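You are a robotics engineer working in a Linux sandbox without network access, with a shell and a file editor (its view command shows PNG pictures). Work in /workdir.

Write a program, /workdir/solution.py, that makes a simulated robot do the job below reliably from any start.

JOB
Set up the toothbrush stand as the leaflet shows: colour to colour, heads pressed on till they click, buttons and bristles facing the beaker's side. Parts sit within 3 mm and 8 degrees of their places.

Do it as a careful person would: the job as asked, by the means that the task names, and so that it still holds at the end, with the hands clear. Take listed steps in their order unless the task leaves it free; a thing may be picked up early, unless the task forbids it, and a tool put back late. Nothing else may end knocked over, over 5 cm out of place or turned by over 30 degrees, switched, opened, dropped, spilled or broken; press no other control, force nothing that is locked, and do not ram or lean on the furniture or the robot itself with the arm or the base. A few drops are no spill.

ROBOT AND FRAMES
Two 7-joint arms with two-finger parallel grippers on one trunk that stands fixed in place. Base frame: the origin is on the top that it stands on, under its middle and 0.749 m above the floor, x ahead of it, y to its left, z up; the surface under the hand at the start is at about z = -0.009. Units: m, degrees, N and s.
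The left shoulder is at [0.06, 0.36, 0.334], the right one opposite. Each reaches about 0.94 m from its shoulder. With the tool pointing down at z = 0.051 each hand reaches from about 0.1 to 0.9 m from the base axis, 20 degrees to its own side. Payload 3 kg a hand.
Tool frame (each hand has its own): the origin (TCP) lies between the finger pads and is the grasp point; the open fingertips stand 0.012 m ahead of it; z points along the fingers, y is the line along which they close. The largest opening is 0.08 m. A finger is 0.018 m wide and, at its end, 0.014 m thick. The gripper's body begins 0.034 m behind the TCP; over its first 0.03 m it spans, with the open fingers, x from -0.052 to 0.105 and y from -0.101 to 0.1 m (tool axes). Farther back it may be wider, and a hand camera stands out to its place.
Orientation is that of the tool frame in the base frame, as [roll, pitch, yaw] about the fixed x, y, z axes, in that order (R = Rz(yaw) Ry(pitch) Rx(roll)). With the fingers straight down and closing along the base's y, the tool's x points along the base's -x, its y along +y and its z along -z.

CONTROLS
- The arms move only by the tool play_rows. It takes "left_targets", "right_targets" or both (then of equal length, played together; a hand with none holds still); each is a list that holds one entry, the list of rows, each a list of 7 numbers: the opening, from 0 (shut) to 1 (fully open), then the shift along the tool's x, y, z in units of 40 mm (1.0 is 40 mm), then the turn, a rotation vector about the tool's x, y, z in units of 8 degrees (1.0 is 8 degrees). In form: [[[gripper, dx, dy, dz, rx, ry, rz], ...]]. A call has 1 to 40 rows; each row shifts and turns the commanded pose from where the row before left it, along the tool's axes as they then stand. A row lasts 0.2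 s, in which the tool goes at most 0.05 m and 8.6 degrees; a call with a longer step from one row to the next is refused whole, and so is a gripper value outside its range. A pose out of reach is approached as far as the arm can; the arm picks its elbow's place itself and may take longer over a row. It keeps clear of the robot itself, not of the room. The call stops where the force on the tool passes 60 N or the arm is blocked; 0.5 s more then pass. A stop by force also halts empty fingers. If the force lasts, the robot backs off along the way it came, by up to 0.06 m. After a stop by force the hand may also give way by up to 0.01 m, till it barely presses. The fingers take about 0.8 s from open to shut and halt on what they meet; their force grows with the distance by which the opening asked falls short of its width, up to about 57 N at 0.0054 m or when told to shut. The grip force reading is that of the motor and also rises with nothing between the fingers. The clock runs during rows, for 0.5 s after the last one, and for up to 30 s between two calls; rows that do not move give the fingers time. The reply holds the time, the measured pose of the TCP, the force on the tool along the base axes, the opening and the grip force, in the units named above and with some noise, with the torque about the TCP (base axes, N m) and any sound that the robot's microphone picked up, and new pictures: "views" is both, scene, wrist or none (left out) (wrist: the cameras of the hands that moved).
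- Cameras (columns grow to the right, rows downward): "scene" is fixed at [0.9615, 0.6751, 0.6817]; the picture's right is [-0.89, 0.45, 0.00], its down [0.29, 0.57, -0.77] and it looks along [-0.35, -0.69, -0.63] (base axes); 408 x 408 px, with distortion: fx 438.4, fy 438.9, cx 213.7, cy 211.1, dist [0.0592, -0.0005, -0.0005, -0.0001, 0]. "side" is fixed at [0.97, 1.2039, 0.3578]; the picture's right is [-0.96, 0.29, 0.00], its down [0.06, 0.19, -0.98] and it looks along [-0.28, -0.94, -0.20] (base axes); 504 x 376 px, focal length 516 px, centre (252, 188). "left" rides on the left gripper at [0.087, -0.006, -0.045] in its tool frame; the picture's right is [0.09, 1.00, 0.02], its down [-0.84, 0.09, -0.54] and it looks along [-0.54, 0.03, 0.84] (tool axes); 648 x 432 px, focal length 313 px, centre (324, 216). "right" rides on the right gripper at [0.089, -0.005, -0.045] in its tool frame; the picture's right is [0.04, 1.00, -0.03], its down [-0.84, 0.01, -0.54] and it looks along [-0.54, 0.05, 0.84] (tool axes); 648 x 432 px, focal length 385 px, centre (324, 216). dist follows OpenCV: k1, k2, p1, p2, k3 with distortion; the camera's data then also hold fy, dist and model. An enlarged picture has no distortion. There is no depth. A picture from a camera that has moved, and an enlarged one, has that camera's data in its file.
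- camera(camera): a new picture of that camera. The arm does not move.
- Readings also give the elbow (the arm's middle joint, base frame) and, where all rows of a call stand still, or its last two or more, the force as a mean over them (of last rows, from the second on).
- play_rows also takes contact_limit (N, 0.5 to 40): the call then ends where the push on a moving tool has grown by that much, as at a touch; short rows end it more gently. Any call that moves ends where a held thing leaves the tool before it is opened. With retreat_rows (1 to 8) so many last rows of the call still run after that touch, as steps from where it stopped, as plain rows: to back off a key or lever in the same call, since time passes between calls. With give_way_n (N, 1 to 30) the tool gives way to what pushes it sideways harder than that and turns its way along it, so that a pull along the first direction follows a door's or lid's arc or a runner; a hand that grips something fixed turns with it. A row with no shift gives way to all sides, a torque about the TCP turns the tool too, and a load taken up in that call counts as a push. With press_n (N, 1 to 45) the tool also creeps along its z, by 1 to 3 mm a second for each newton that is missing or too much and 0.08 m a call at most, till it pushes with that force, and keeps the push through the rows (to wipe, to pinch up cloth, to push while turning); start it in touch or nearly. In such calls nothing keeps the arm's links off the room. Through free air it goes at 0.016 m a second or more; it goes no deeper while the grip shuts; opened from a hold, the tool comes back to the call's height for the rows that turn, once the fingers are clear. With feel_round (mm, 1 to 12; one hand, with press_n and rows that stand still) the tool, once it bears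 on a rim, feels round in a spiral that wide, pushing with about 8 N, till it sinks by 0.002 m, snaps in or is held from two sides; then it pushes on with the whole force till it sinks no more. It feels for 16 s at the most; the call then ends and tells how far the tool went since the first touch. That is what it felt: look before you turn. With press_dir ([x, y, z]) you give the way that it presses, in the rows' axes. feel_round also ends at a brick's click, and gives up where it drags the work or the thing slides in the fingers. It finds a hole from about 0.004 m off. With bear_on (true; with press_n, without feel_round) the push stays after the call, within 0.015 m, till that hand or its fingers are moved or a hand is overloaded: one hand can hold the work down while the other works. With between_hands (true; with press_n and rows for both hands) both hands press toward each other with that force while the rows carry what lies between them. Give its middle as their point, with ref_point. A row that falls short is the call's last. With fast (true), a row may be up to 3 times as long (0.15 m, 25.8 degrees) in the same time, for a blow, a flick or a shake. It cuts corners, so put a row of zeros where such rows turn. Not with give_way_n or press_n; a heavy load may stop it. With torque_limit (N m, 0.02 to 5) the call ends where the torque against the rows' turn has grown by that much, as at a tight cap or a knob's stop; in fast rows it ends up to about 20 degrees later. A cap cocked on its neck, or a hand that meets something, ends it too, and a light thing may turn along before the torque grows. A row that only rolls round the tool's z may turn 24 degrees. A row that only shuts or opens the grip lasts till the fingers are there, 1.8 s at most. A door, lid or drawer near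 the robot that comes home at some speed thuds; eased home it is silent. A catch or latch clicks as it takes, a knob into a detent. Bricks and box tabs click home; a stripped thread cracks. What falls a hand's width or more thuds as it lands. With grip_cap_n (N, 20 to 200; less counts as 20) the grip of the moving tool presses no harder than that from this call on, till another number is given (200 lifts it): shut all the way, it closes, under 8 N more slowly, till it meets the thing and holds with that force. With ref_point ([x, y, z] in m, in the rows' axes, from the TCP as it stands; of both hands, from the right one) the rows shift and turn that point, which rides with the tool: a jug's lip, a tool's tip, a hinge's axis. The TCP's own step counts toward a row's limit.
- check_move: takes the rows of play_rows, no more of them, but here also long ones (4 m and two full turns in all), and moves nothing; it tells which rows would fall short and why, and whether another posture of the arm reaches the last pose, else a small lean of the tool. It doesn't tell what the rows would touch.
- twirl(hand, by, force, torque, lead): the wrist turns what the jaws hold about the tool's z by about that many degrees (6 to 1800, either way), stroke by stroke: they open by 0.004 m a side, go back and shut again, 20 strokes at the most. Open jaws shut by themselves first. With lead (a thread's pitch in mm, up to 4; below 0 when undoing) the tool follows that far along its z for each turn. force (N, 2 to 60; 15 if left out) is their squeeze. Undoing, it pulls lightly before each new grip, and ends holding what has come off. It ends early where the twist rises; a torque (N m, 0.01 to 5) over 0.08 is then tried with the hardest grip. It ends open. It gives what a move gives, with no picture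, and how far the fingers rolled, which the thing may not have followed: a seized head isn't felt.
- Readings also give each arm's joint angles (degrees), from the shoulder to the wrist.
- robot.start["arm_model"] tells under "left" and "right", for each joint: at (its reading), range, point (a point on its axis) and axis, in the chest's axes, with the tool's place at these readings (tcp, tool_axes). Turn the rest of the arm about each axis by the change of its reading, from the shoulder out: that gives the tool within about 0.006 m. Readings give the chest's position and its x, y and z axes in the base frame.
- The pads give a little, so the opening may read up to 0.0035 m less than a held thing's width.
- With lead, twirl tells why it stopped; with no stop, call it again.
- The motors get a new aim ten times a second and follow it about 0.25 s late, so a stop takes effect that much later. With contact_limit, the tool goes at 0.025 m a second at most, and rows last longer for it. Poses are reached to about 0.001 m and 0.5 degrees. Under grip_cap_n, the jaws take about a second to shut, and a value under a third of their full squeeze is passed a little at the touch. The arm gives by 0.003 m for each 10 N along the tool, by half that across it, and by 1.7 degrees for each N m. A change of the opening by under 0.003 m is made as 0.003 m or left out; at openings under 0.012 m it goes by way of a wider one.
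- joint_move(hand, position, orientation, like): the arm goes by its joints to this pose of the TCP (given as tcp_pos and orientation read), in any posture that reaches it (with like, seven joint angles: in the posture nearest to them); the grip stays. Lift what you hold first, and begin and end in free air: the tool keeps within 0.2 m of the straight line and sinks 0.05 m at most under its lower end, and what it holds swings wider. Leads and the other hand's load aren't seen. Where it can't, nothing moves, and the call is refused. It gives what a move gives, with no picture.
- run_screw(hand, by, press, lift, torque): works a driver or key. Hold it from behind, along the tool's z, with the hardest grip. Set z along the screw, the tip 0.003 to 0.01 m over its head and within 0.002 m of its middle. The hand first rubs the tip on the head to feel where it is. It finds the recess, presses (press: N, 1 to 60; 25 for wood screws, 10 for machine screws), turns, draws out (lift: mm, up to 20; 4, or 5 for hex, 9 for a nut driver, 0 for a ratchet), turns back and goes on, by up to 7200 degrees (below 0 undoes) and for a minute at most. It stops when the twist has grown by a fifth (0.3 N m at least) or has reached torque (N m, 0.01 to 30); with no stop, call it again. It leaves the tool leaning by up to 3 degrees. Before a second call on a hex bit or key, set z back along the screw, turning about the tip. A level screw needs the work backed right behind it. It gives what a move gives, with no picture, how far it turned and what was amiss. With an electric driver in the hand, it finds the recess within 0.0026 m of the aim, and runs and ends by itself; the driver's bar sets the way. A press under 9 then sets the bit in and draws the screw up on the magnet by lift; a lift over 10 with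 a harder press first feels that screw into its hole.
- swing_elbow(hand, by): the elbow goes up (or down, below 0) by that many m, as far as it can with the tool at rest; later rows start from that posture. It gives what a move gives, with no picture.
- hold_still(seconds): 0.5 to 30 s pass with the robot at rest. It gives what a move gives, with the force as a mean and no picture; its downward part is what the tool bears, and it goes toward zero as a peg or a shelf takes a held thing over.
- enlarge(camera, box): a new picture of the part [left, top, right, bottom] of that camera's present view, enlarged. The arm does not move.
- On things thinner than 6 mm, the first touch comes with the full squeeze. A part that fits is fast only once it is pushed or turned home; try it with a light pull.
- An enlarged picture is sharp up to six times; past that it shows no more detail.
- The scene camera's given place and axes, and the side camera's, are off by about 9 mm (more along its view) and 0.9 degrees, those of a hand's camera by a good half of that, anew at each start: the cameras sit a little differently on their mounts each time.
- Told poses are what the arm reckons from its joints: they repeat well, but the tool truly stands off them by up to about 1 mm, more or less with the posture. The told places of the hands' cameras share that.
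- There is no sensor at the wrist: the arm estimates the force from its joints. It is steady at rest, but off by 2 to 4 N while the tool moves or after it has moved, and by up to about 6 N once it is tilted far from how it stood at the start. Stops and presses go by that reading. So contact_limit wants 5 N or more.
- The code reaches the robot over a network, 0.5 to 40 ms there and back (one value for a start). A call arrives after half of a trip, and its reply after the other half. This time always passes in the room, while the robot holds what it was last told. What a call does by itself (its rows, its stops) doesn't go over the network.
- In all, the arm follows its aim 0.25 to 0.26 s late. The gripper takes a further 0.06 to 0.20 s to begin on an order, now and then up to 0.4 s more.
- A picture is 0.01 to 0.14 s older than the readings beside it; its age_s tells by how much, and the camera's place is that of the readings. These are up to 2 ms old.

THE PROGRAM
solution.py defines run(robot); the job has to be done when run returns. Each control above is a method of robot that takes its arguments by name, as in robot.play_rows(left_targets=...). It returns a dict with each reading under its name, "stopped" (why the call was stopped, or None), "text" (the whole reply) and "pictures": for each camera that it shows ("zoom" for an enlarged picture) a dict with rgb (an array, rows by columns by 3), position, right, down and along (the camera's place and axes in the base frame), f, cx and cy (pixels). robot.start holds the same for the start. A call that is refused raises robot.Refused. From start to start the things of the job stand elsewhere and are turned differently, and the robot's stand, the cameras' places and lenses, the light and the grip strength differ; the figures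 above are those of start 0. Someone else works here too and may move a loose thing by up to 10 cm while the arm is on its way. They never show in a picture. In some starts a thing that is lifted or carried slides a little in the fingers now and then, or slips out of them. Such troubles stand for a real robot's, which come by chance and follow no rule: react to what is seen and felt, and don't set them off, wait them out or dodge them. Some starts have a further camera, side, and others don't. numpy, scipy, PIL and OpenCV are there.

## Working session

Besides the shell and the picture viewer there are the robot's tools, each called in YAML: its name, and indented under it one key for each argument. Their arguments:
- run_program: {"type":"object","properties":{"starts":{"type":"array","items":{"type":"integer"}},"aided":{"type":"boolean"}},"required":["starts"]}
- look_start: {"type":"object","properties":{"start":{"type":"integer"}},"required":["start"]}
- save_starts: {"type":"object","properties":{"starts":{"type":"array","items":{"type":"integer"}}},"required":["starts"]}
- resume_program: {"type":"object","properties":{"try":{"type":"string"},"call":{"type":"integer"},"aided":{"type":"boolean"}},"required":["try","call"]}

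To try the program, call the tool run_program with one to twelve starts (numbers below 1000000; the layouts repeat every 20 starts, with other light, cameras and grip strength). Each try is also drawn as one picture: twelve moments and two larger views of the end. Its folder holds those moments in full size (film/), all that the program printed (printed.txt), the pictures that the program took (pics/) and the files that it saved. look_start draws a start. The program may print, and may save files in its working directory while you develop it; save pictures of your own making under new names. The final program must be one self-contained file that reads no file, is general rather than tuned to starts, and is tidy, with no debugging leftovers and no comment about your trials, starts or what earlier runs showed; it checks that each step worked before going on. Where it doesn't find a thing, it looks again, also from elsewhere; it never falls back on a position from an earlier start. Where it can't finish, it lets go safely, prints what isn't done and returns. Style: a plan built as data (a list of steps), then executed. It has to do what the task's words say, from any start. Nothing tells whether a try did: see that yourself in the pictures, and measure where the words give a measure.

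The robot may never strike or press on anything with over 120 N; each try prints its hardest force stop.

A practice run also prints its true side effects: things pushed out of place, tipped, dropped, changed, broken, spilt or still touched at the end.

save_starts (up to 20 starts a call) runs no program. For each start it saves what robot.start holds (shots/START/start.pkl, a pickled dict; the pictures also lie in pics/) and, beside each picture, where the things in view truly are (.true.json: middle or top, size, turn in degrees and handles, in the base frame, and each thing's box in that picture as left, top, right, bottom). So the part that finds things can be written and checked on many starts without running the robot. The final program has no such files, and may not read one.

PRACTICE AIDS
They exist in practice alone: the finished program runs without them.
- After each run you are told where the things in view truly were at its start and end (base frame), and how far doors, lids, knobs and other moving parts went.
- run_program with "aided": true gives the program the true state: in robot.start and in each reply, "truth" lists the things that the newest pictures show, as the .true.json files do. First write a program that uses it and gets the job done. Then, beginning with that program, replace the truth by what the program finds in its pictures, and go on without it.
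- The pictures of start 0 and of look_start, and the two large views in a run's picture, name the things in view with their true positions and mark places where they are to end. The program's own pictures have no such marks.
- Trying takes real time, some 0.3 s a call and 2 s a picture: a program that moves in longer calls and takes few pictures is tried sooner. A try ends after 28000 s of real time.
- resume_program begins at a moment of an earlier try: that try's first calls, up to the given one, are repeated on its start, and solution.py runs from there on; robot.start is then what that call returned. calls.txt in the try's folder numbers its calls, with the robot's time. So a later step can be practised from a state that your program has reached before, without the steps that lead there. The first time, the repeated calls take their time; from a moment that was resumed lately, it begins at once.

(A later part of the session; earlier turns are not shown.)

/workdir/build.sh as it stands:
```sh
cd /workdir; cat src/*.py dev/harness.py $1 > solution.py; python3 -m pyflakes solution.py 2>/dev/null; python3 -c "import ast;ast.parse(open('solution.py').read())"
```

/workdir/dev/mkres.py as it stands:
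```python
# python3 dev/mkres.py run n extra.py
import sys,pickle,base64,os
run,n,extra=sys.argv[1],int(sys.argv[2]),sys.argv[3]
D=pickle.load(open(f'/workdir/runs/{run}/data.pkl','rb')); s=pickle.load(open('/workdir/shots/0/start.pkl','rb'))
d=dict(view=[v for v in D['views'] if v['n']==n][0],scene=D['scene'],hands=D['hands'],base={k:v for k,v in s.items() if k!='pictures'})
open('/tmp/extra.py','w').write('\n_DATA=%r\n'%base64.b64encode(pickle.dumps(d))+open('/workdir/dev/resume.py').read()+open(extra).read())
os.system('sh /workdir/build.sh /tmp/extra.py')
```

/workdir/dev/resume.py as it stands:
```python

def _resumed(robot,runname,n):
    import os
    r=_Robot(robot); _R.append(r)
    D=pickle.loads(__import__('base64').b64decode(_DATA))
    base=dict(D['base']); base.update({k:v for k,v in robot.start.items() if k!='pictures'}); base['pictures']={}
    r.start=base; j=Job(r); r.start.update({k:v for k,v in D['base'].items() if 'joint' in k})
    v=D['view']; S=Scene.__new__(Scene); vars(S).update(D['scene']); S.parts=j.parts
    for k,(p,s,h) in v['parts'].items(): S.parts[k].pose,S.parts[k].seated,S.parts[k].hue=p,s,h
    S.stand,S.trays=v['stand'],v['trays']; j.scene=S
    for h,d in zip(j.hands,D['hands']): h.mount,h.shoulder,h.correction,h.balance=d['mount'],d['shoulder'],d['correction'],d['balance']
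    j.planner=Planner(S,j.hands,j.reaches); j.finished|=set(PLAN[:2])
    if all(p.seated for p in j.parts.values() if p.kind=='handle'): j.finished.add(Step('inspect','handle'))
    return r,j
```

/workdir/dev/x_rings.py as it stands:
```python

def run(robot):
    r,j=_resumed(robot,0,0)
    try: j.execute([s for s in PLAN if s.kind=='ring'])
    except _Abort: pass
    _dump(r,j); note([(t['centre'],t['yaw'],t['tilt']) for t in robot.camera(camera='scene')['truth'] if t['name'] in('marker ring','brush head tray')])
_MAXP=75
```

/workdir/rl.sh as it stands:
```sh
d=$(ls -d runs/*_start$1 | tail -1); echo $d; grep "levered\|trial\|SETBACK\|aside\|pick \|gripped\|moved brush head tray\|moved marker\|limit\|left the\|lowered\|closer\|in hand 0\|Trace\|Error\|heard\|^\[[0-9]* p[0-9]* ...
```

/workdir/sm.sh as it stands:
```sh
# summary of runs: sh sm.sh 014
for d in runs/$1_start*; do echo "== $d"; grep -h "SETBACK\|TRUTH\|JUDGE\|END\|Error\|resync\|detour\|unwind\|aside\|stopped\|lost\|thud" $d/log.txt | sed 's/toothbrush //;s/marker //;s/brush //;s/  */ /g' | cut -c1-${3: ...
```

resume_program:
  try: "037_start175"
  call: 340
  aided: true

```text
start 175: the program ran to its end; ended at 727 s after 92 calls; force stops 0; side effects: none; picture: runs/039_start175/film.png
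truly, at the start (base frame, m): toothbrush stand middle [0.444, -0.059, 0.014], turned 92.0 degrees; toothbrush handle middle [0.381, -0.295, 0.08], turned -41.0 degrees; marker ring middle [0.544, 0.357, 0.004], turned 45.0 degrees; toothbrush handle middle [0.458, -0.283, 0.08], turned 33.0 degrees; marker ring middle [0.537, 0.142, 0.008], turned -143.0 degrees; toothbrush handle middle [0.419, -0.407, 0.08], turned 118.0 degrees; marker ring middle [0.669, 0.217, 0.009], turned 113.0 degrees; toothbrush handle middle [0.472, -0.408, 0.08], turned 165.0 degrees; marker ring middle [0.632, 0.23, 0.008], turned -48.0 degrees; rinsing beaker middle [0.551, -0.363, 0.043], turned 153.0 degrees; travel toothpaste middle [0.441, 0.286, 0.068], turned 93.0 degrees; brush head middle [0.478, 0.172, 0.04], turned 40.0 degrees; brush head middle [0.503, 0.199, 0.04], turned 89.0 degrees; brush head middle [0.551, 0.231, 0.04], turned 12.0 degrees; brush head middle [0.54, 0.268, 0.04], turned 43.0 degrees; brush head tray middle [0.525, 0.219, 0.007], turned 69.0 degrees
truly, at the end (base frame, m): toothbrush stand middle [0.444, -0.059, 0.014], turned 92.0 degrees; toothbrush handle middle [0.406, -0.151, 0.085], turned 91.0 degrees; marker ring middle [0.406, -0.151, 0.136], turned 26.0 degrees; toothbrush handle middle [0.403, -0.09, 0.085], turned 92.0 degrees; marker ring middle [0.403, -0.091, 0.136], turned -128.0 degrees; toothbrush handle middle [0.401, -0.03, 0.085], turned 92.0 degrees; marker ring middle [0.401, -0.03, 0.136], turned 78.0 degrees; toothbrush handle middle [0.399, 0.031, 0.085], turned 92.0 degrees; marker ring middle [0.4, 0.031, 0.136], turned -77.0 degrees; rinsing beaker middle [0.551, -0.363, 0.043], turned 153.0 degrees; travel toothpaste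 middle [0.589, 0.492, 0.065], turned 120.0 degrees; brush head middle [0.469, 0.428, 0.036], turned 57.0 degrees; brush head middle [0.562, 0.04, 0.036], turned 91.0 degrees; brush head middle [0.559, -0.081, 0.036], turned 0.0 degrees; brush head middle [0.59, 0.369, 0.036], turned 60.0 degrees; leaflet middle [0.192, 0.006, 0.132], turned 99.0 degrees
```

```bash
cd /workdir && sh rl.sh 175;  python3 dev/mkres.py 038_start193 15 dev/x_rings.py
```

```text
runs/039_start175
[3 p2] setting aside ring (purple) False
[7 p3] pick ring (purple) left 1.1 [668. 216.9 18.6] lean 0 turn 71 open 28.6
[11 p3] gripped 20.5 of 21.6 0.0 
[15 p3] levered [667.2 218. 18.2] [-0.5 0.7 13.5] [0.31, 1.14, -0.13] 0.0211
[18 p3] trial False 0.0017712482875773018 0.0211
[25 p4] TRUTH moved marker ring [0.669, 0.217, 0.009] 113.0 -> [0.665, 0.219, 0.012] 114.0 1
[25 p4] TRUTH moved brush head tray [0.525, 0.219, 0.007] 69.0 -> [0.521, 0.219, 0.007] 69.0 0
[35 p8] closer 0.80 [665.5 218.1 6.2] 1.0
[36 p8] setting aside ring (purple) False
[40 p9] pick ring (purple) left 1.1 [664.5 218.1 21.9] lean 0 turn 71 open 28.6
[44 p9] gripped 20.5 of 21.6 0.0 
[48 p9] levered [665.2 218. 19.6] [-1.7 2.3 11.5] [-0.07, 0.43, 0.0] 0.0205
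[52 p9] trial True 0.0070712482875772975 0.0205
[56 p10] TRUTH moved brush head tray [0.521, 0.219, 0.007] 69.0 -> [0.524, 0.22, 0.007] 69.0 0
[56 p10] in hand 0.91 [0.1 0.1 0.2] [ 2.6 -1.6 0. ] w 20.5
[74 p15] closer 0.84 [379.4 525.3 -2.2] 1.0
[79 p16] pick ring (purple) left 1.4 [378.2 525.2 13.7] lean 0 turn 117 open 28.3
[82 p16] gripped 20.0 of 21.3 0.0 
[86 p17] in hand 0.87 [-0.8 -0.3 0.4] [ 0.1 0.2 -0. ] w 20.0
[88 p17] lowered [-0. 0. -1.3] [ 1. -0.4 1.9]
[91 p18] [([0.406, -0.151, 0.136], 26.0, 0), ([0.403, -0.091, 0.136], -128.0, 0), ([0.401, -0.03, 0.136], 78.0, 0), ([0.4, 0.031, 
[91 p18] [([0.406, -0.151, 0.136], 26.0, 0), ([0.403, -0.091, 0.136], -128.0, 0), ([0.401, -0.03, 0.136], 78.0, 0), ([0.4, 0.031, 0.136], -77.0, 0)]
```

resume_program:
  try: "038_start193"
  call: 329
  aided: true

```text
start 193: the program ran to its end; ended at 754 s after 125 calls; force stops 1, the hardest at 71 N; side effects: none; picture: runs/040_start193/film.png
truly, at the start (base frame, m): toothbrush stand middle [0.471, 0.031, 0.01], turned 103.0 degrees; toothbrush handle middle [0.532, -0.158, 0.075], turned 60.0 degrees; marker ring middle [0.507, 0.299, 0.004], turned -46.0 degrees; toothbrush handle middle [0.429, -0.278, 0.075], turned -93.0 degrees; marker ring middle [0.566, 0.418, 0.005], turned 10.0 degrees; toothbrush handle middle [0.465, -0.173, 0.075], turned -155.0 degrees; marker ring middle [0.542, 0.376, 0.004], turned 70.0 degrees; toothbrush handle middle [0.542, -0.263, 0.075], turned -129.0 degrees; marker ring middle [0.405, 0.445, 0.0], turned -38.0 degrees; rinsing beaker middle [0.612, -0.282, 0.038], turned 113.0 degrees; travel toothpaste middle [0.465, 0.451, 0.059], turned 7.0 degrees; brush head middle [0.463, 0.24,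 0.035], turned 87.0 degrees; brush head middle [0.445, 0.275, 0.035], turned 141.0 degrees; brush head middle [0.477, 0.312, 0.035], turned 73.0 degrees; brush head middle [0.446, 0.353, 0.035], turned 157.0 degrees; brush head tray middle [0.458, 0.298, 0.003], turned 100.0 degrees
truly, at the end (base frame, m): toothbrush stand middle [0.471, 0.031, 0.01], turned 103.0 degrees; toothbrush handle middle [0.45, -0.064, 0.079], turned 104.0 degrees; marker ring middle [0.451, -0.064, 0.129], turned -121.0 degrees; toothbrush handle middle [0.437, -0.006, 0.079], turned 103.0 degrees; marker ring middle [0.437, -0.005, 0.129], turned -19.0 degrees; toothbrush handle middle [0.425, 0.051, 0.079], turned 100.0 degrees; marker ring middle [0.425, 0.05, 0.129], turned 64.0 degrees; toothbrush handle middle [0.412, 0.108, 0.079], turned 101.0 degrees; marker ring middle [0.412, 0.108, 0.129], turned -175.0 degrees; rinsing beaker middle [0.612, -0.282, 0.038], turned 113.0 degrees; travel toothpaste middle [0.258, 0.579, 0.059], turned 34.0 degrees; brush head middle [0.381, 0.55, 0.031], turned 120.0 degrees; brush head middle [0.26, 0.311, 0.031], turned 150.0 degrees; brush head middle [0.592, 0.159, 0.031], turned 60.0 degrees; brush head middle [0.5, 0.582, 0.031], turned 179.0 degrees; leaflet middle [0.172, -0.035, 0.128], turned 96.0 degrees
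```

```bash
cd /workdir && sh rl.sh 193
```

```text
runs/040_start193
[3 p2] setting aside ring (orange) False
[7 p3] pick ring (orange) left 3.5 [566.5 417.7 15.3] lean 0 turn 120 open 27.8
[11 p3] gripped 18.5 of 20.8 0.0 
[15 p3] levered [566.3 416.9 14.4] [-0.5 -0.7 14. ] [-0.21, 1.02, -0.12] 0.0192
[18 p3] trial False 0.0010712482875772974 0.0192
[26 p4] TRUTH moved marker ring [0.566, 0.418, 0.005] 10.0 -> [0.563, 0.416, 0.008] 10.0 5
[29 p5] TRUTH moved brush head tray [0.458, 0.298, 0.003] 100.0 -> [0.455, 0.297, 0.003] 100.0 0
[36 p8] closer 0.88 [563.4 415.9 5.5] 1.0
[37 p8] setting aside ring (orange) False
[41 p9] pick ring (orange) left 3.5 [563.2 415.5 18.1] lean 0 turn 117 open 27.7
[45 p9] gripped 18.9 of 20.7 0.0 
[49 p9] levered [563.3 414.4 15.8] [ 0. -1.4 13.7] [0.01, 0.34, 0.1] 0.0189
[52 p9] trial False 0.0026712482875773033 0.0189
[59 p10] TRUTH moved marker ring [0.563, 0.416, 0.008] 10.0 -> [0.562, 0.414, 0.011] 8.0 8
[65 p12] TRUTH moved brush head tray [0.455, 0.297, 0.003] 100.0 -> [0.45, 0.298, 0.003] 99.0 0
[69 p14] closer 0.86 [561.7 414.3 7.2] 0.99
[70 p14] setting aside ring (orange) False
[74 p15] pick ring (orange) left 3.4 [561.9 413.7 20.4] lean 0 turn 108 open 27.9
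[78 p15] gripped 19.2 of 20.9 0.0 
[79 p15] stopped stopped in row 35 (left hand): the force on the tool passed its limit at 71 N (the readings are from after the st
[79 p15] levered [562.5 413.7 14. ] [ 2.5 -0.2 0.5] [0.18, 0.14, 0.15] 0.0189
[83 p15] trial True 0.007256944995853354 0.0189
[87 p16] in hand 0.81 [-0.9 -0.1 0.1] [ 1. 0.9 -0. ] w 18.9
[107 p21] closer 0.96 [ 322.9 -350.2 -1. ] 1.0
[112 p22] pick ring (orange) right 2.2 [ 322.8 -349.9 12.7] lean 24 turn -179 open 27.9
[115 p22] gripped 18.5 of 20.9 0.0 
[119 p23] in hand 0.96 [-0.5 0. 0.3] [-0.2 2. -0. ] w 18.5
[121 p23] lowered [0.1 0.1 0.6] [-1.6 -0.4 1.1]
[124 p24] [([0.451, -0.064, 0.129], -121.0, 0), ([0.437, -0.005, 0.129], -19.0, 0), ([0.425, 0.05, 0.129], 64.0, 0), ([0.412, 0.10
[124 p24] [([0.451, -0.064, 0.129], -121.0, 0), ([0.437, -0.005, 0.129], -19.0, 0), ([0.425, 0.05, 0.129], 64.0, 0), ([0.412, 0.108, 0.129], -175.0, 0)]
```

```bash
cd /workdir && sh build.sh
```

```text
(no output)
```

run_program:
  starts: [213,215,233,235,212,207]
  aided: true

```text
start 213: the program ran to its end; ended at 907 s after 716 calls; force stops 0; side effects: none; picture: runs/041_start213/film.png
truly, at the start (base frame, m): toothbrush stand middle [0.471, 0.031, 0.01], turned 103.0 degrees; toothbrush handle middle [0.532, -0.159, 0.075], turned 60.0 degrees; marker ring middle [0.507, 0.299, 0.004], turned -46.0 degrees; toothbrush handle middle [0.429, -0.278, 0.075], turned -93.0 degrees; marker ring middle [0.566, 0.418, 0.005], turned 10.0 degrees; toothbrush handle middle [0.465, -0.173, 0.075], turned -155.0 degrees; marker ring middle [0.543, 0.376, 0.004], turned 70.0 degrees; toothbrush handle middle [0.542, -0.263, 0.075], turned -129.0 degrees; marker ring middle [0.405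, 0.445, 0.0], turned -38.0 degrees; rinsing beaker middle [0.612, -0.282, 0.038], turned 113.0 degrees; travel toothpaste middle [0.465, 0.451, 0.059], turned 7.0 degrees; brush head middle [0.463, 0.24, 0.035], turned 87.0 degrees; brush head middle [0.445, 0.275, 0.035], turned 141.0 degrees; brush head middle [0.477, 0.312, 0.035], turned 73.0 degrees; brush head middle [0.446, 0.353, 0.035], turned 157.0 degrees; handle tray middle [0.531, -0.226, 0.002], turned 93.0 degrees
truly, at the end (base frame, m): toothbrush stand middle [0.471, 0.031, 0.01], turned 103.0 degrees; toothbrush handle middle [0.45, -0.065, 0.079], turned 104.0 degrees; marker ring middle [0.45, -0.065, 0.129], turned -121.0 degrees; toothbrush handle middle [0.438, -0.006, 0.079], turned 103.0 degrees; marker ring middle [0.566, 0.418, 0.005], turned 10.0 degrees; toothbrush handle middle [0.424, 0.051, 0.079], turned 104.0 degrees; marker ring middle [0.423, 0.052, 0.129], turned 65.0 degrees; toothbrush handle middle [0.412, 0.109, 0.079], turned 103.0 degrees; marker ring middle [0.411, 0.108, 0.129], turned -160.0 degrees; rinsing beaker middle [0.514, -0.019, 0.05], turned 141.0 degrees; travel toothpaste middle [0.487, 0.095, 0.071], turned -78.0 degrees; brush head middle [0.414, 0.109, 0.169], turned 103.0 degrees; brush head middle [0.425, 0.052, 0.169], turned 102.0 degrees; brush head middle [0.452, -0.064, 0.169], turned 103.0 degrees; brush head middle [0.321, -0.35, 0.031], turned 90.0 degrees; hand towel middle [0.337, -0.866, 0.404], its own corners [[0.315, -0.7, 0.262], [0.345, -1.025, 0.262], [0.363, -1.032, 0.264], [0.327, -0.713, 0.263]], 9% lying open
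truly, parts that move: pink gift box front wall turns from 90 (shut) to 0 (open) degrees: -0 at the start, -0 to -0 on the way, -0 at the end
Setback (1x): the right arm stopped in row 5 (right hand): the held thing left the tool; the commanded pose is now the measured one.
Setback (10x): there is no way to take the ring (orange).
Not done: fit ring orange
Not done: fit head orange

start 215: the program ran to its end; ended at 943 s after 584 calls; force stops 1, the hardest at 60 N; side effects: none; picture: runs/041_start215/film.png
truly, at the start (base frame, m): toothbrush stand middle [0.444, -0.059, 0.014], turned 92.0 degrees; toothbrush handle middle [0.381, -0.295, 0.08], turned -41.0 degrees; marker ring middle [0.544, 0.357, 0.004], turned 45.0 degrees; toothbrush handle middle [0.458, -0.283, 0.08], turned 33.0 degrees; marker ring middle [0.537, 0.142, 0.008], turned -143.0 degrees; toothbrush handle middle [0.419, -0.407, 0.08], turned 118.0 degrees; marker ring middle [0.669, 0.217, 0.009], turned 113.0 degrees; toothbrush handle middle [0.472, -0.408, 0.08], turned 165.0 degrees; marker ring middle [0.632, 0.23, 0.008], turned -48.0 degrees; rinsing beaker middle [0.551, -0.363, 0.043], turned 153.0 degrees; travel toothpaste middle [0.441, 0.286, 0.068], turned 93.0 degrees; brush head middle [0.478, 0.172, 0.04], turned 40.0 degrees; brush head middle [0.503, 0.199, 0.04], turned 89.0 degrees; brush head middle [0.551, 0.231, 0.04], turned 12.0 degrees; brush head middle [0.54, 0.268, 0.04], turned 43.0 degrees; handle tray middle [0.486, -0.332, 0.005], turned 97.0 degrees
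truly, at the end (base frame, m): toothbrush stand middle [0.447, -0.06, 0.014], turned 92.0 degrees; toothbrush handle middle [0.408, -0.152, 0.085], turned 92.0 degrees; marker ring middle [0.408, -0.152, 0.136], turned -2.0 degrees; toothbrush handle middle [0.406, -0.091, 0.085], turned 92.0 degrees; marker ring middle [0.407, -0.092, 0.136], turned -156.0 degrees; toothbrush handle middle [0.403, -0.031, 0.085], turned 92.0 degrees; marker ring middle [0.403, -0.031, 0.136], turned 132.0 degrees; toothbrush handle middle [0.4, 0.03, 0.085], turned 91.0 degrees; marker ring middle [0.4, 0.03, 0.136], turned -77.0 degrees; rinsing beaker middle [0.481, -0.12, 0.056], turned -176.0 degrees; travel toothpaste middle [0.475, 0.003, 0.077], turned 93.0 degrees; brush head middle [0.408, -0.091, 0.178], turned 92.0 degrees; brush head middle [0.41, -0.152, 0.178], turned 93.0 degrees; brush head middle [0.402, 0.03, 0.178], turned 93.0 degrees; brush head middle [0.405, -0.031, 0.178], turned 93.0 degrees
The toothbrush stand is set up.

start 233: the program ran to its end; ended at 1187 s after 719 calls; force stops 0; side effects: none; picture: runs/041_start233/film.png
truly, at the start (base frame, m): toothbrush stand middle [0.471, 0.031, 0.01], turned 103.0 degrees; toothbrush handle middle [0.532, -0.159, 0.075], turned 60.0 degrees; marker ring middle [0.507, 0.299, 0.004], turned -46.0 degrees; toothbrush handle middle [0.429, -0.278, 0.075], turned -93.0 degrees; marker ring middle [0.566, 0.418, 0.005], turned 10.0 degrees; toothbrush handle middle [0.465, -0.173, 0.075], turned -155.0 degrees; marker ring middle [0.543, 0.376, 0.004], turned 70.0 degrees; toothbrush handle middle [0.542, -0.263, 0.075], turned -129.0 degrees; marker ring middle [0.405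, 0.445, 0.0], turned -38.0 degrees; rinsing beaker middle [0.612, -0.282, 0.038], turned 113.0 degrees; travel toothpaste middle [0.465, 0.451, 0.059], turned 7.0 degrees; brush head middle [0.463, 0.24, 0.035], turned 87.0 degrees; brush head middle [0.445, 0.275, 0.035], turned 141.0 degrees; brush head middle [0.477, 0.312, 0.035], turned 73.0 degrees; brush head middle [0.446, 0.353, 0.035], turned 157.0 degrees; brush head tray middle [0.458, 0.298, 0.003], turned 100.0 degrees
truly, at the end (base frame, m): toothbrush stand middle [0.472, 0.032, 0.01], turned 103.0 degrees; toothbrush handle middle [0.452, -0.063, 0.079], turned 105.0 degrees; marker ring middle [0.452, -0.063, 0.129], turned -52.0 degrees; toothbrush handle middle [0.439, -0.006, 0.079], turned 103.0 degrees; marker ring middle [0.573, 0.404, 0.006], turned 138.0 degrees; toothbrush handle middle [0.426, 0.051, 0.079], turned 103.0 degrees; marker ring middle [0.426, 0.051, 0.129], turned 39.0 degrees; toothbrush handle middle [0.413, 0.109, 0.079], turned 101.0 degrees; marker ring middle [0.413, 0.109, 0.129], turned -147.0 degrees; rinsing beaker middle [0.515, -0.019, 0.05], turned 142.0 degrees; travel toothpaste middle [0.489, 0.097, 0.071], turned 102.0 degrees; brush head middle [0.415, 0.109, 0.169], turned 100.0 degrees; brush head middle [0.352, -0.231, 0.031], turned 90.0 degrees; brush head middle [0.454, -0.063, 0.169], turned 100.0 degrees; brush head middle [0.428, 0.051, 0.169], turned 99.0 degrees; hand towel middle [0.337, -0.866, 0.404], its own corners [[0.315, -0.7, 0.262], [0.345, -1.025, 0.262], [0.363, -1.032, 0.264], [0.327, -0.713, 0.263]], 9% lying open
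truly, parts that move: pink gift box right inner wall turns from 90 (shut) to 0 (open) degrees: 0 at the start, 0 to 0 on the way, 0 at the end
Setback (8x): there is no way to take the ring (orange).
Setback (1x): the left arm stopped in row 5 (left hand): the held thing left the tool; the commanded pose is now the measured one.
Setback (1x): a part is out of place.
Not done: fit ring orange
Not done: fit head orange
Not done: fit head purple

start 235: the program ran to its end; ended at 1236 s after 791 calls; force stops 1, the hardest at 60 N; side effects: none; picture: runs/041_start235/film.png
truly, at the start (base frame, m): toothbrush stand middle [0.444, -0.058, 0.014], turned 92.0 degrees; toothbrush handle middle [0.381, -0.295, 0.08], turned -41.0 degrees; marker ring middle [0.544, 0.357, 0.004], turned 45.0 degrees; toothbrush handle middle [0.458, -0.283, 0.08], turned 33.0 degrees; marker ring middle [0.536, 0.143, 0.008], turned -143.0 degrees; toothbrush handle middle [0.419, -0.407, 0.08], turned 118.0 degrees; marker ring middle [0.669, 0.218, 0.009], turned 113.0 degrees; toothbrush handle middle [0.472, -0.407, 0.08], turned 165.0 degrees; marker ring middle [0.632, 0.23, 0.008], turned -48.0 degrees; rinsing beaker middle [0.552, -0.363, 0.043], turned 154.0 degrees; travel toothpaste middle [0.441, 0.287, 0.068], turned 93.0 degrees; brush head middle [0.478, 0.173, 0.04], turned 40.0 degrees; brush head middle [0.503, 0.199, 0.04], turned 89.0 degrees; brush head middle [0.551, 0.231, 0.04], turned 12.0 degrees; brush head middle [0.54, 0.268, 0.04], turned 43.0 degrees; handle tray middle [0.486, -0.332, 0.005], turned 97.0 degrees
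truly, at the end (base frame, m): toothbrush stand middle [0.444, -0.058, 0.014], turned 92.0 degrees; toothbrush handle middle [0.406, -0.151, 0.085], turned 98.0 degrees; marker ring middle [0.406, -0.151, 0.136], turned 33.0 degrees; toothbrush handle middle [0.403, -0.091, 0.085], turned 93.0 degrees; marker ring middle [0.404, -0.091, 0.136], turned -158.0 degrees; toothbrush handle middle [0.401, -0.03, 0.085], turned 92.0 degrees; marker ring middle [0.401, -0.031, 0.136], turned 171.0 degrees; toothbrush handle middle [0.398, 0.03, 0.085], turned 92.0 degrees; marker ring middle [0.398, 0.031, 0.136], turned -77.0 degrees; rinsing beaker middle [0.479, -0.118, 0.056], turned -175.0 degrees; travel toothpaste middle [0.473, 0.003, 0.077], turned 93.0 degrees; brush head middle [0.408, -0.151, 0.178], turned 85.0 degrees; brush head middle [0.405, -0.091, 0.178], turned 95.0 degrees; brush head middle [0.4, 0.031, 0.178], turned 92.0 degrees; brush head middle [0.403, -0.03, 0.178], turned 92.0 degrees
Setback (12x): the head (teal) does not sit right.
Not done: fit head teal

start 212: the program ran to its end; ended at 586 s after 408 calls; force stops 0; side effects: none; picture: runs/041_start212/film.png
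truly, at the start (base frame, m): toothbrush stand middle [0.476, 0.005, 0.012], turned 97.0 degrees; toothbrush handle middle [0.479, -0.363, 0.074], turned 150.0 degrees; marker ring middle [0.447, 0.225, 0.007], turned 85.0 degrees; toothbrush handle middle [0.447, -0.234, 0.074], turned -96.0 degrees; marker ring middle [0.39, 0.415, 0.003], turned 136.0 degrees; toothbrush handle middle [0.518, -0.349, 0.074], turned 59.0 degrees; marker ring middle [0.518, 0.321, 0.007], turned 116.0 degrees; toothbrush handle middle [0.527, -0.259, 0.074], turned -55.0 degrees; marker ring middle [0.483, 0.379, 0.007], turned 74.0 degrees; rinsing beaker middle [0.624, -0.322, 0.039], turned 99.0 degrees; travel toothpaste middle [0.55, 0.328, 0.013], turned -165.0 degrees; brush head middle [0.505, 0.222, 0.037], turned 104.0 degrees; brush head middle [0.502, 0.26, 0.037], turned 144.0 degrees; brush head middle [0.468, 0.308, 0.037], turned 94.0 degrees; brush head middle [0.44, 0.336, 0.037], turned 110.0 degrees; brush head tray middle [0.493, 0.291, 0.007], turned 112.0 degrees
truly, at the end (base frame, m): toothbrush stand middle [0.477, 0.005, 0.012], turned 97.0 degrees; toothbrush handle middle [0.449, -0.084, 0.078], turned 97.0 degrees; marker ring middle [0.449, -0.083, 0.126], turned 54.0 degrees; toothbrush handle middle [0.442, -0.028, 0.078], turned 97.0 degrees; marker ring middle [0.442, -0.029, 0.126], turned 87.0 degrees; toothbrush handle middle [0.435, 0.029, 0.078], turned 98.0 degrees; marker ring middle [0.435, 0.029, 0.126], turned 97.0 degrees; toothbrush handle middle [0.428, 0.084, 0.078], turned 96.0 degrees; marker ring middle [0.428, 0.084, 0.126], turned 22.0 degrees; rinsing beaker middle [0.514, -0.047, 0.051], turned 136.0 degrees; travel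 toothpaste middle [0.499, 0.064, 0.071], turned 92.0 degrees; brush head middle [0.451, -0.083, 0.164], turned 97.0 degrees; brush head middle [0.444, -0.028, 0.164], turned 97.0 degrees; brush head middle [0.437, 0.029, 0.164], turned 97.0 degrees; brush head middle [0.43, 0.084, 0.164], turned 97.0 degrees; hand towel middle [0.359, -0.896, 0.407], its own corners [[0.343, -0.73, 0.265], [0.361, -1.055, 0.265], [0.379, -1.063, 0.267], [0.354, -0.742, 0.266]], 9% lying open
The toothbrush stand is set up.

start 207: the program ran to its end; ended at 598 s after 416 calls; force stops 0; side effects: none; picture: runs/041_start207/film.png
truly, at the start (base frame, m): toothbrush stand middle [0.513, -0.072, 0.006], turned 80.0 degrees; toothbrush handle middle [0.464, -0.304, 0.069], turned 96.0 degrees; marker ring middle [0.482, 0.179, 0.001], turned 144.0 degrees; toothbrush handle middle [0.527, -0.412, 0.069], turned 71.0 degrees; marker ring middle [0.425, 0.241, 0.001], turned 130.0 degrees; toothbrush handle middle [0.534, -0.309, 0.069], turned 111.0 degrees; marker ring middle [0.518, 0.35, -0.004], turned -16.0 degrees; toothbrush handle middle [0.456, -0.406, 0.069], turned 81.0 degrees; marker ring middle [0.726, 0.332, -0.004], turned -139.0 degrees; rinsing beaker middle [0.593, -0.293, 0.037], turned -3.0 degrees; travel toothpaste middle [0.568, 0.152, 0.058], turned -57.0 degrees; brush head middle [0.511, 0.134, 0.031], turned 41.0 degrees; brush head middle [0.525, 0.189, 0.031], turned 92.0 degrees; brush head middle [0.514, 0.243, 0.031], turned 65.0 degrees; brush head middle [0.557, 0.249, 0.031], turned 91.0 degrees; handle tray middle [0.54, -0.361, -0.002], turned 86.0 degrees
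truly, at the end (base frame, m): toothbrush stand middle [0.513, -0.072, 0.006], turned 80.0 degrees; toothbrush handle middle [0.459, -0.151, 0.073], turned 78.0 degrees; marker ring middle [0.46, -0.151, 0.122], turned 104.0 degrees; toothbrush handle middle [0.468, -0.093, 0.073], turned 78.0 degrees; marker ring middle [0.468, -0.093, 0.122], turned 104.0 degrees; toothbrush handle middle [0.479, -0.036, 0.073], turned 78.0 degrees; marker ring middle [0.479, -0.036, 0.122], turned -51.0 degrees; toothbrush handle middle [0.487, 0.02, 0.073], turned 79.0 degrees; marker ring middle [0.487, 0.02, 0.122], turned -179.0 degrees; rinsing beaker middle [0.533, -0.134, 0.045], turned 30.0 degrees; travel toothpaste middle [0.552, -0.021, 0.065], turned -99.0 degrees; brush head middle [0.48, -0.036, 0.161], turned 80.0 degrees; brush head middle [0.489, 0.02, 0.161], turned 81.0 degrees; brush head middle [0.47, -0.094, 0.161], turned 81.0 degrees; brush head middle [0.461, -0.151, 0.161], turned 79.0 degrees
The toothbrush stand is set up.
```

```bash
cd /workdir; sh sm.sh 041 16 130
```

```text
== runs/041_start207
[25 p7] stopped stopped in row 8 (left hand): the force on the tool changed by as much as was asked; the commanded pose now lies o
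[153 p44] detour [-70.9 -31.7 107.5 129.2 42.8 48.3 18.1]
[179 p49] unwind [-137.5 42.2 135.8 130.2 -28. 83.9 10. ]
[413 p81] JUDGE [2. 2.] []
[413 p81] END cpu 32 rss 379 []
== runs/041_start212
[25 p7] stopped stopped in row 8 (left hand): the force on the tool changed by as much as was asked; the commanded pose now lies o
[392 p80] TRUTH in hand [-0.7 -0.3 2.8] yaw -5 tilt 1
[405 p83] JUDGE [1.3 5. ] []
[405 p83] END cpu 37 rss 379 []
== runs/041_start213
[25 p7] stopped stopped in row 8 (left hand): the force on the tool changed by as much as was asked; the commanded pose now lies o
[118 p35] TRUTH in hand [ 0. -0.2 2.8] yaw -6 tilt 0
[154 p40] stopped stopped in row 5 (right hand): the held thing left the tool; the commanded pose is now the measured one
[154 p40] SETBACK the right arm stopped in row 5 (right hand): the held thing left the tool; the commanded pose is now the measure
[159 p41] TRUTH in hand [ 4.3 1. 10. ] yaw -1 tilt 1
 TRUTH off by 10: handle [0.501, -0.384, 0.101] -151.0 1
[253 p59] setting aside head (teal) False
[272 p62] setting aside head (orange) False
[293 p65] setting aside head (purple) False
[312 p68] setting aside head (yellow) False
[334 p71] setting aside tube False
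[350 p74] SETBACK there is no way to take the ring (orange)
 TRUTH off by 369: ring [0.566, 0.418, 0.005] 10.0 0
[364 p79] SETBACK there is no way to take the ring (orange)
[377 p84] SETBACK there is no way to take the ring (orange)
[390 p89] SETBACK there is no way to take the ring (orange)
[713 p136] JUDGE [460.6 1. ] ['ring (orange) [ 128. 424.9 -123.5] y0 t0', 'head (orange) [ 12.5 -57.5 0.1] y0 t0']
[713 p136] END cpu 64 rss 379 ['ring (orange)', 'head (orange)']
== runs/041_start215
[25 p7] stopped stopped in row 8 (left hand): the force on the tool changed by as much as was asked; the commanded pose now lies o
[164 p44] unwind [-138. 42.5 136.3 130.7 -27.9 83.5 10.2]
[222 p53] setting aside head (teal) False
[241 p56] setting aside head (orange) False
[260 p59] setting aside head (purple) False
[279 p62] setting aside head (yellow) False
[298 p65] setting aside tube False
[315 p68] setting aside ring (purple) False
[337 p70] TRUTH moved ring [0.669, 0.217, 0.009] 113.0 -> [0.665, 0.219, 0.012] 113.0 0
[337 p70] TRUTH moved head tray [0.525, 0.219, 0.007] 69.0 -> [0.522, 0.221, 0.007] 69.0 0
[348 p74] setting aside ring (purple) False
[365 p75] stopped stopped in row 1 (left hand): the force on the tool passed its limit at 60 N (the readings are from after the st
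[370 p76] TRUTH moved ring [0.665, 0.219, 0.012] 113.0 -> [0.679, 0.226, 0.009] 72.0 90
[370 p76] TRUTH moved head tray [0.522, 0.221, 0.007] 69.0 -> [0.522, 0.217, 0.007] 71.0 0
[383 p82] setting aside ring (purple) True
[394 p84] TRUTH in hand [-1.1 -0.3 0.8] yaw 0 tilt 135
[581 p112] JUDGE [2.1 1. ] []
[581 p112] END cpu 49 rss 381 []
== runs/041_start233
[25 p7] stopped stopped in row 8 (left hand): the force on the tool changed by as much as was asked; the commanded pose now lies o
 TRUTH off by 4: head [0.445, 0.275, 0.035] 141.0 0
[102 p34] TRUTH in hand [0.5 0. 3.3] yaw 2 tilt 0
[241 p58] setting aside head (teal) False
[260 p61] setting aside head (orange) False
[279 p64] setting aside head (purple) False
[298 p67] setting aside head (yellow) False
[322 p70] setting aside tube False
[339 p73] setting aside ring (orange) False
[361 p75] TRUTH moved ring [0.566, 0.418, 0.005] 10.0 -> [0.563, 0.415, 0.008] 9.0 3
[364 p76] TRUTH moved head tray [0.458, 0.298, 0.003] 100.0 -> [0.453, 0.298, 0.003] 99.0 0
[372 p79] setting aside ring (orange) False
[394 p81] TRUTH moved ring [0.563, 0.415, 0.008] 9.0 -> [0.561, 0.414, 0.01] 9.0 13
[421 p93] setting aside ring (orange) False
[443 p95] TRUTH moved ring [0.561, 0.414, 0.01] 9.0 -> [0.573, 0.404, 0.006] 138.0 90
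[449 p97] TRUTH moved head tray [0.453, 0.298, 0.003] 99.0 -> [0.439, 0.303, 0.003] 96.0 0
[716 p169] JUDGE [448.3 90. ] ['ring (orange) [ 134. 409.9 -122.5] y0 t90', 'head (orange) [-12.5 56.6 0.1] y4 t0']
[716 p169] END cpu 85 rss 379 ['ring (orange)', 'head (orange)', 'head (purple)']
== runs/041_start235
[25 p7] stopped stopped in row 8 (left hand): the force on the tool passed its limit at 60 N (the readings are from after the stop
[164 p44] unwind [-137.1 42.9 135.9 130.4 -28.7 84.1 10.7]
[222 p53] setting aside head (teal) False
[241 p56] setting aside head (orange) False
[260 p59] setting aside head (purple) False
[279 p62] setting aside head (yellow) False
[298 p65] setting aside tube False
[309 p67] TRUTH in hand [0.2 0.2 5.9] yaw 0 tilt 0
 TRUTH off by 5: travel toothpaste [0.44, 0.49, 0.099] 120.0 0
[315 p68] setting aside ring (purple) False
[337 p70] TRUTH moved ring [0.669, 0.218, 0.009] 113.0 -> [0.666, 0.219, 0.012] 114.0 1
[337 p70] TRUTH moved head tray [0.525, 0.219, 0.007] 69.0 -> [0.522, 0.22, 0.007] 69.0 0
[348 p74] setting aside ring (purple) False
[370 p76] TRUTH moved ring [0.666, 0.219, 0.012] 114.0 -> [0.664, 0.221, 0.019] 142.0 65
[370 p76] TRUTH moved head tray [0.522, 0.22, 0.007] 69.0 -> [0.521, 0.194, 0.007] 77.0 0
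[400 p91] setting aside ring (purple) False
[788 p152] JUDGE [2. 7.] ['head (teal) [ 1.1 -0.5 -0.3] y7 t0']
[788 p152] END cpu 65 rss 376 ['head (teal)']
```

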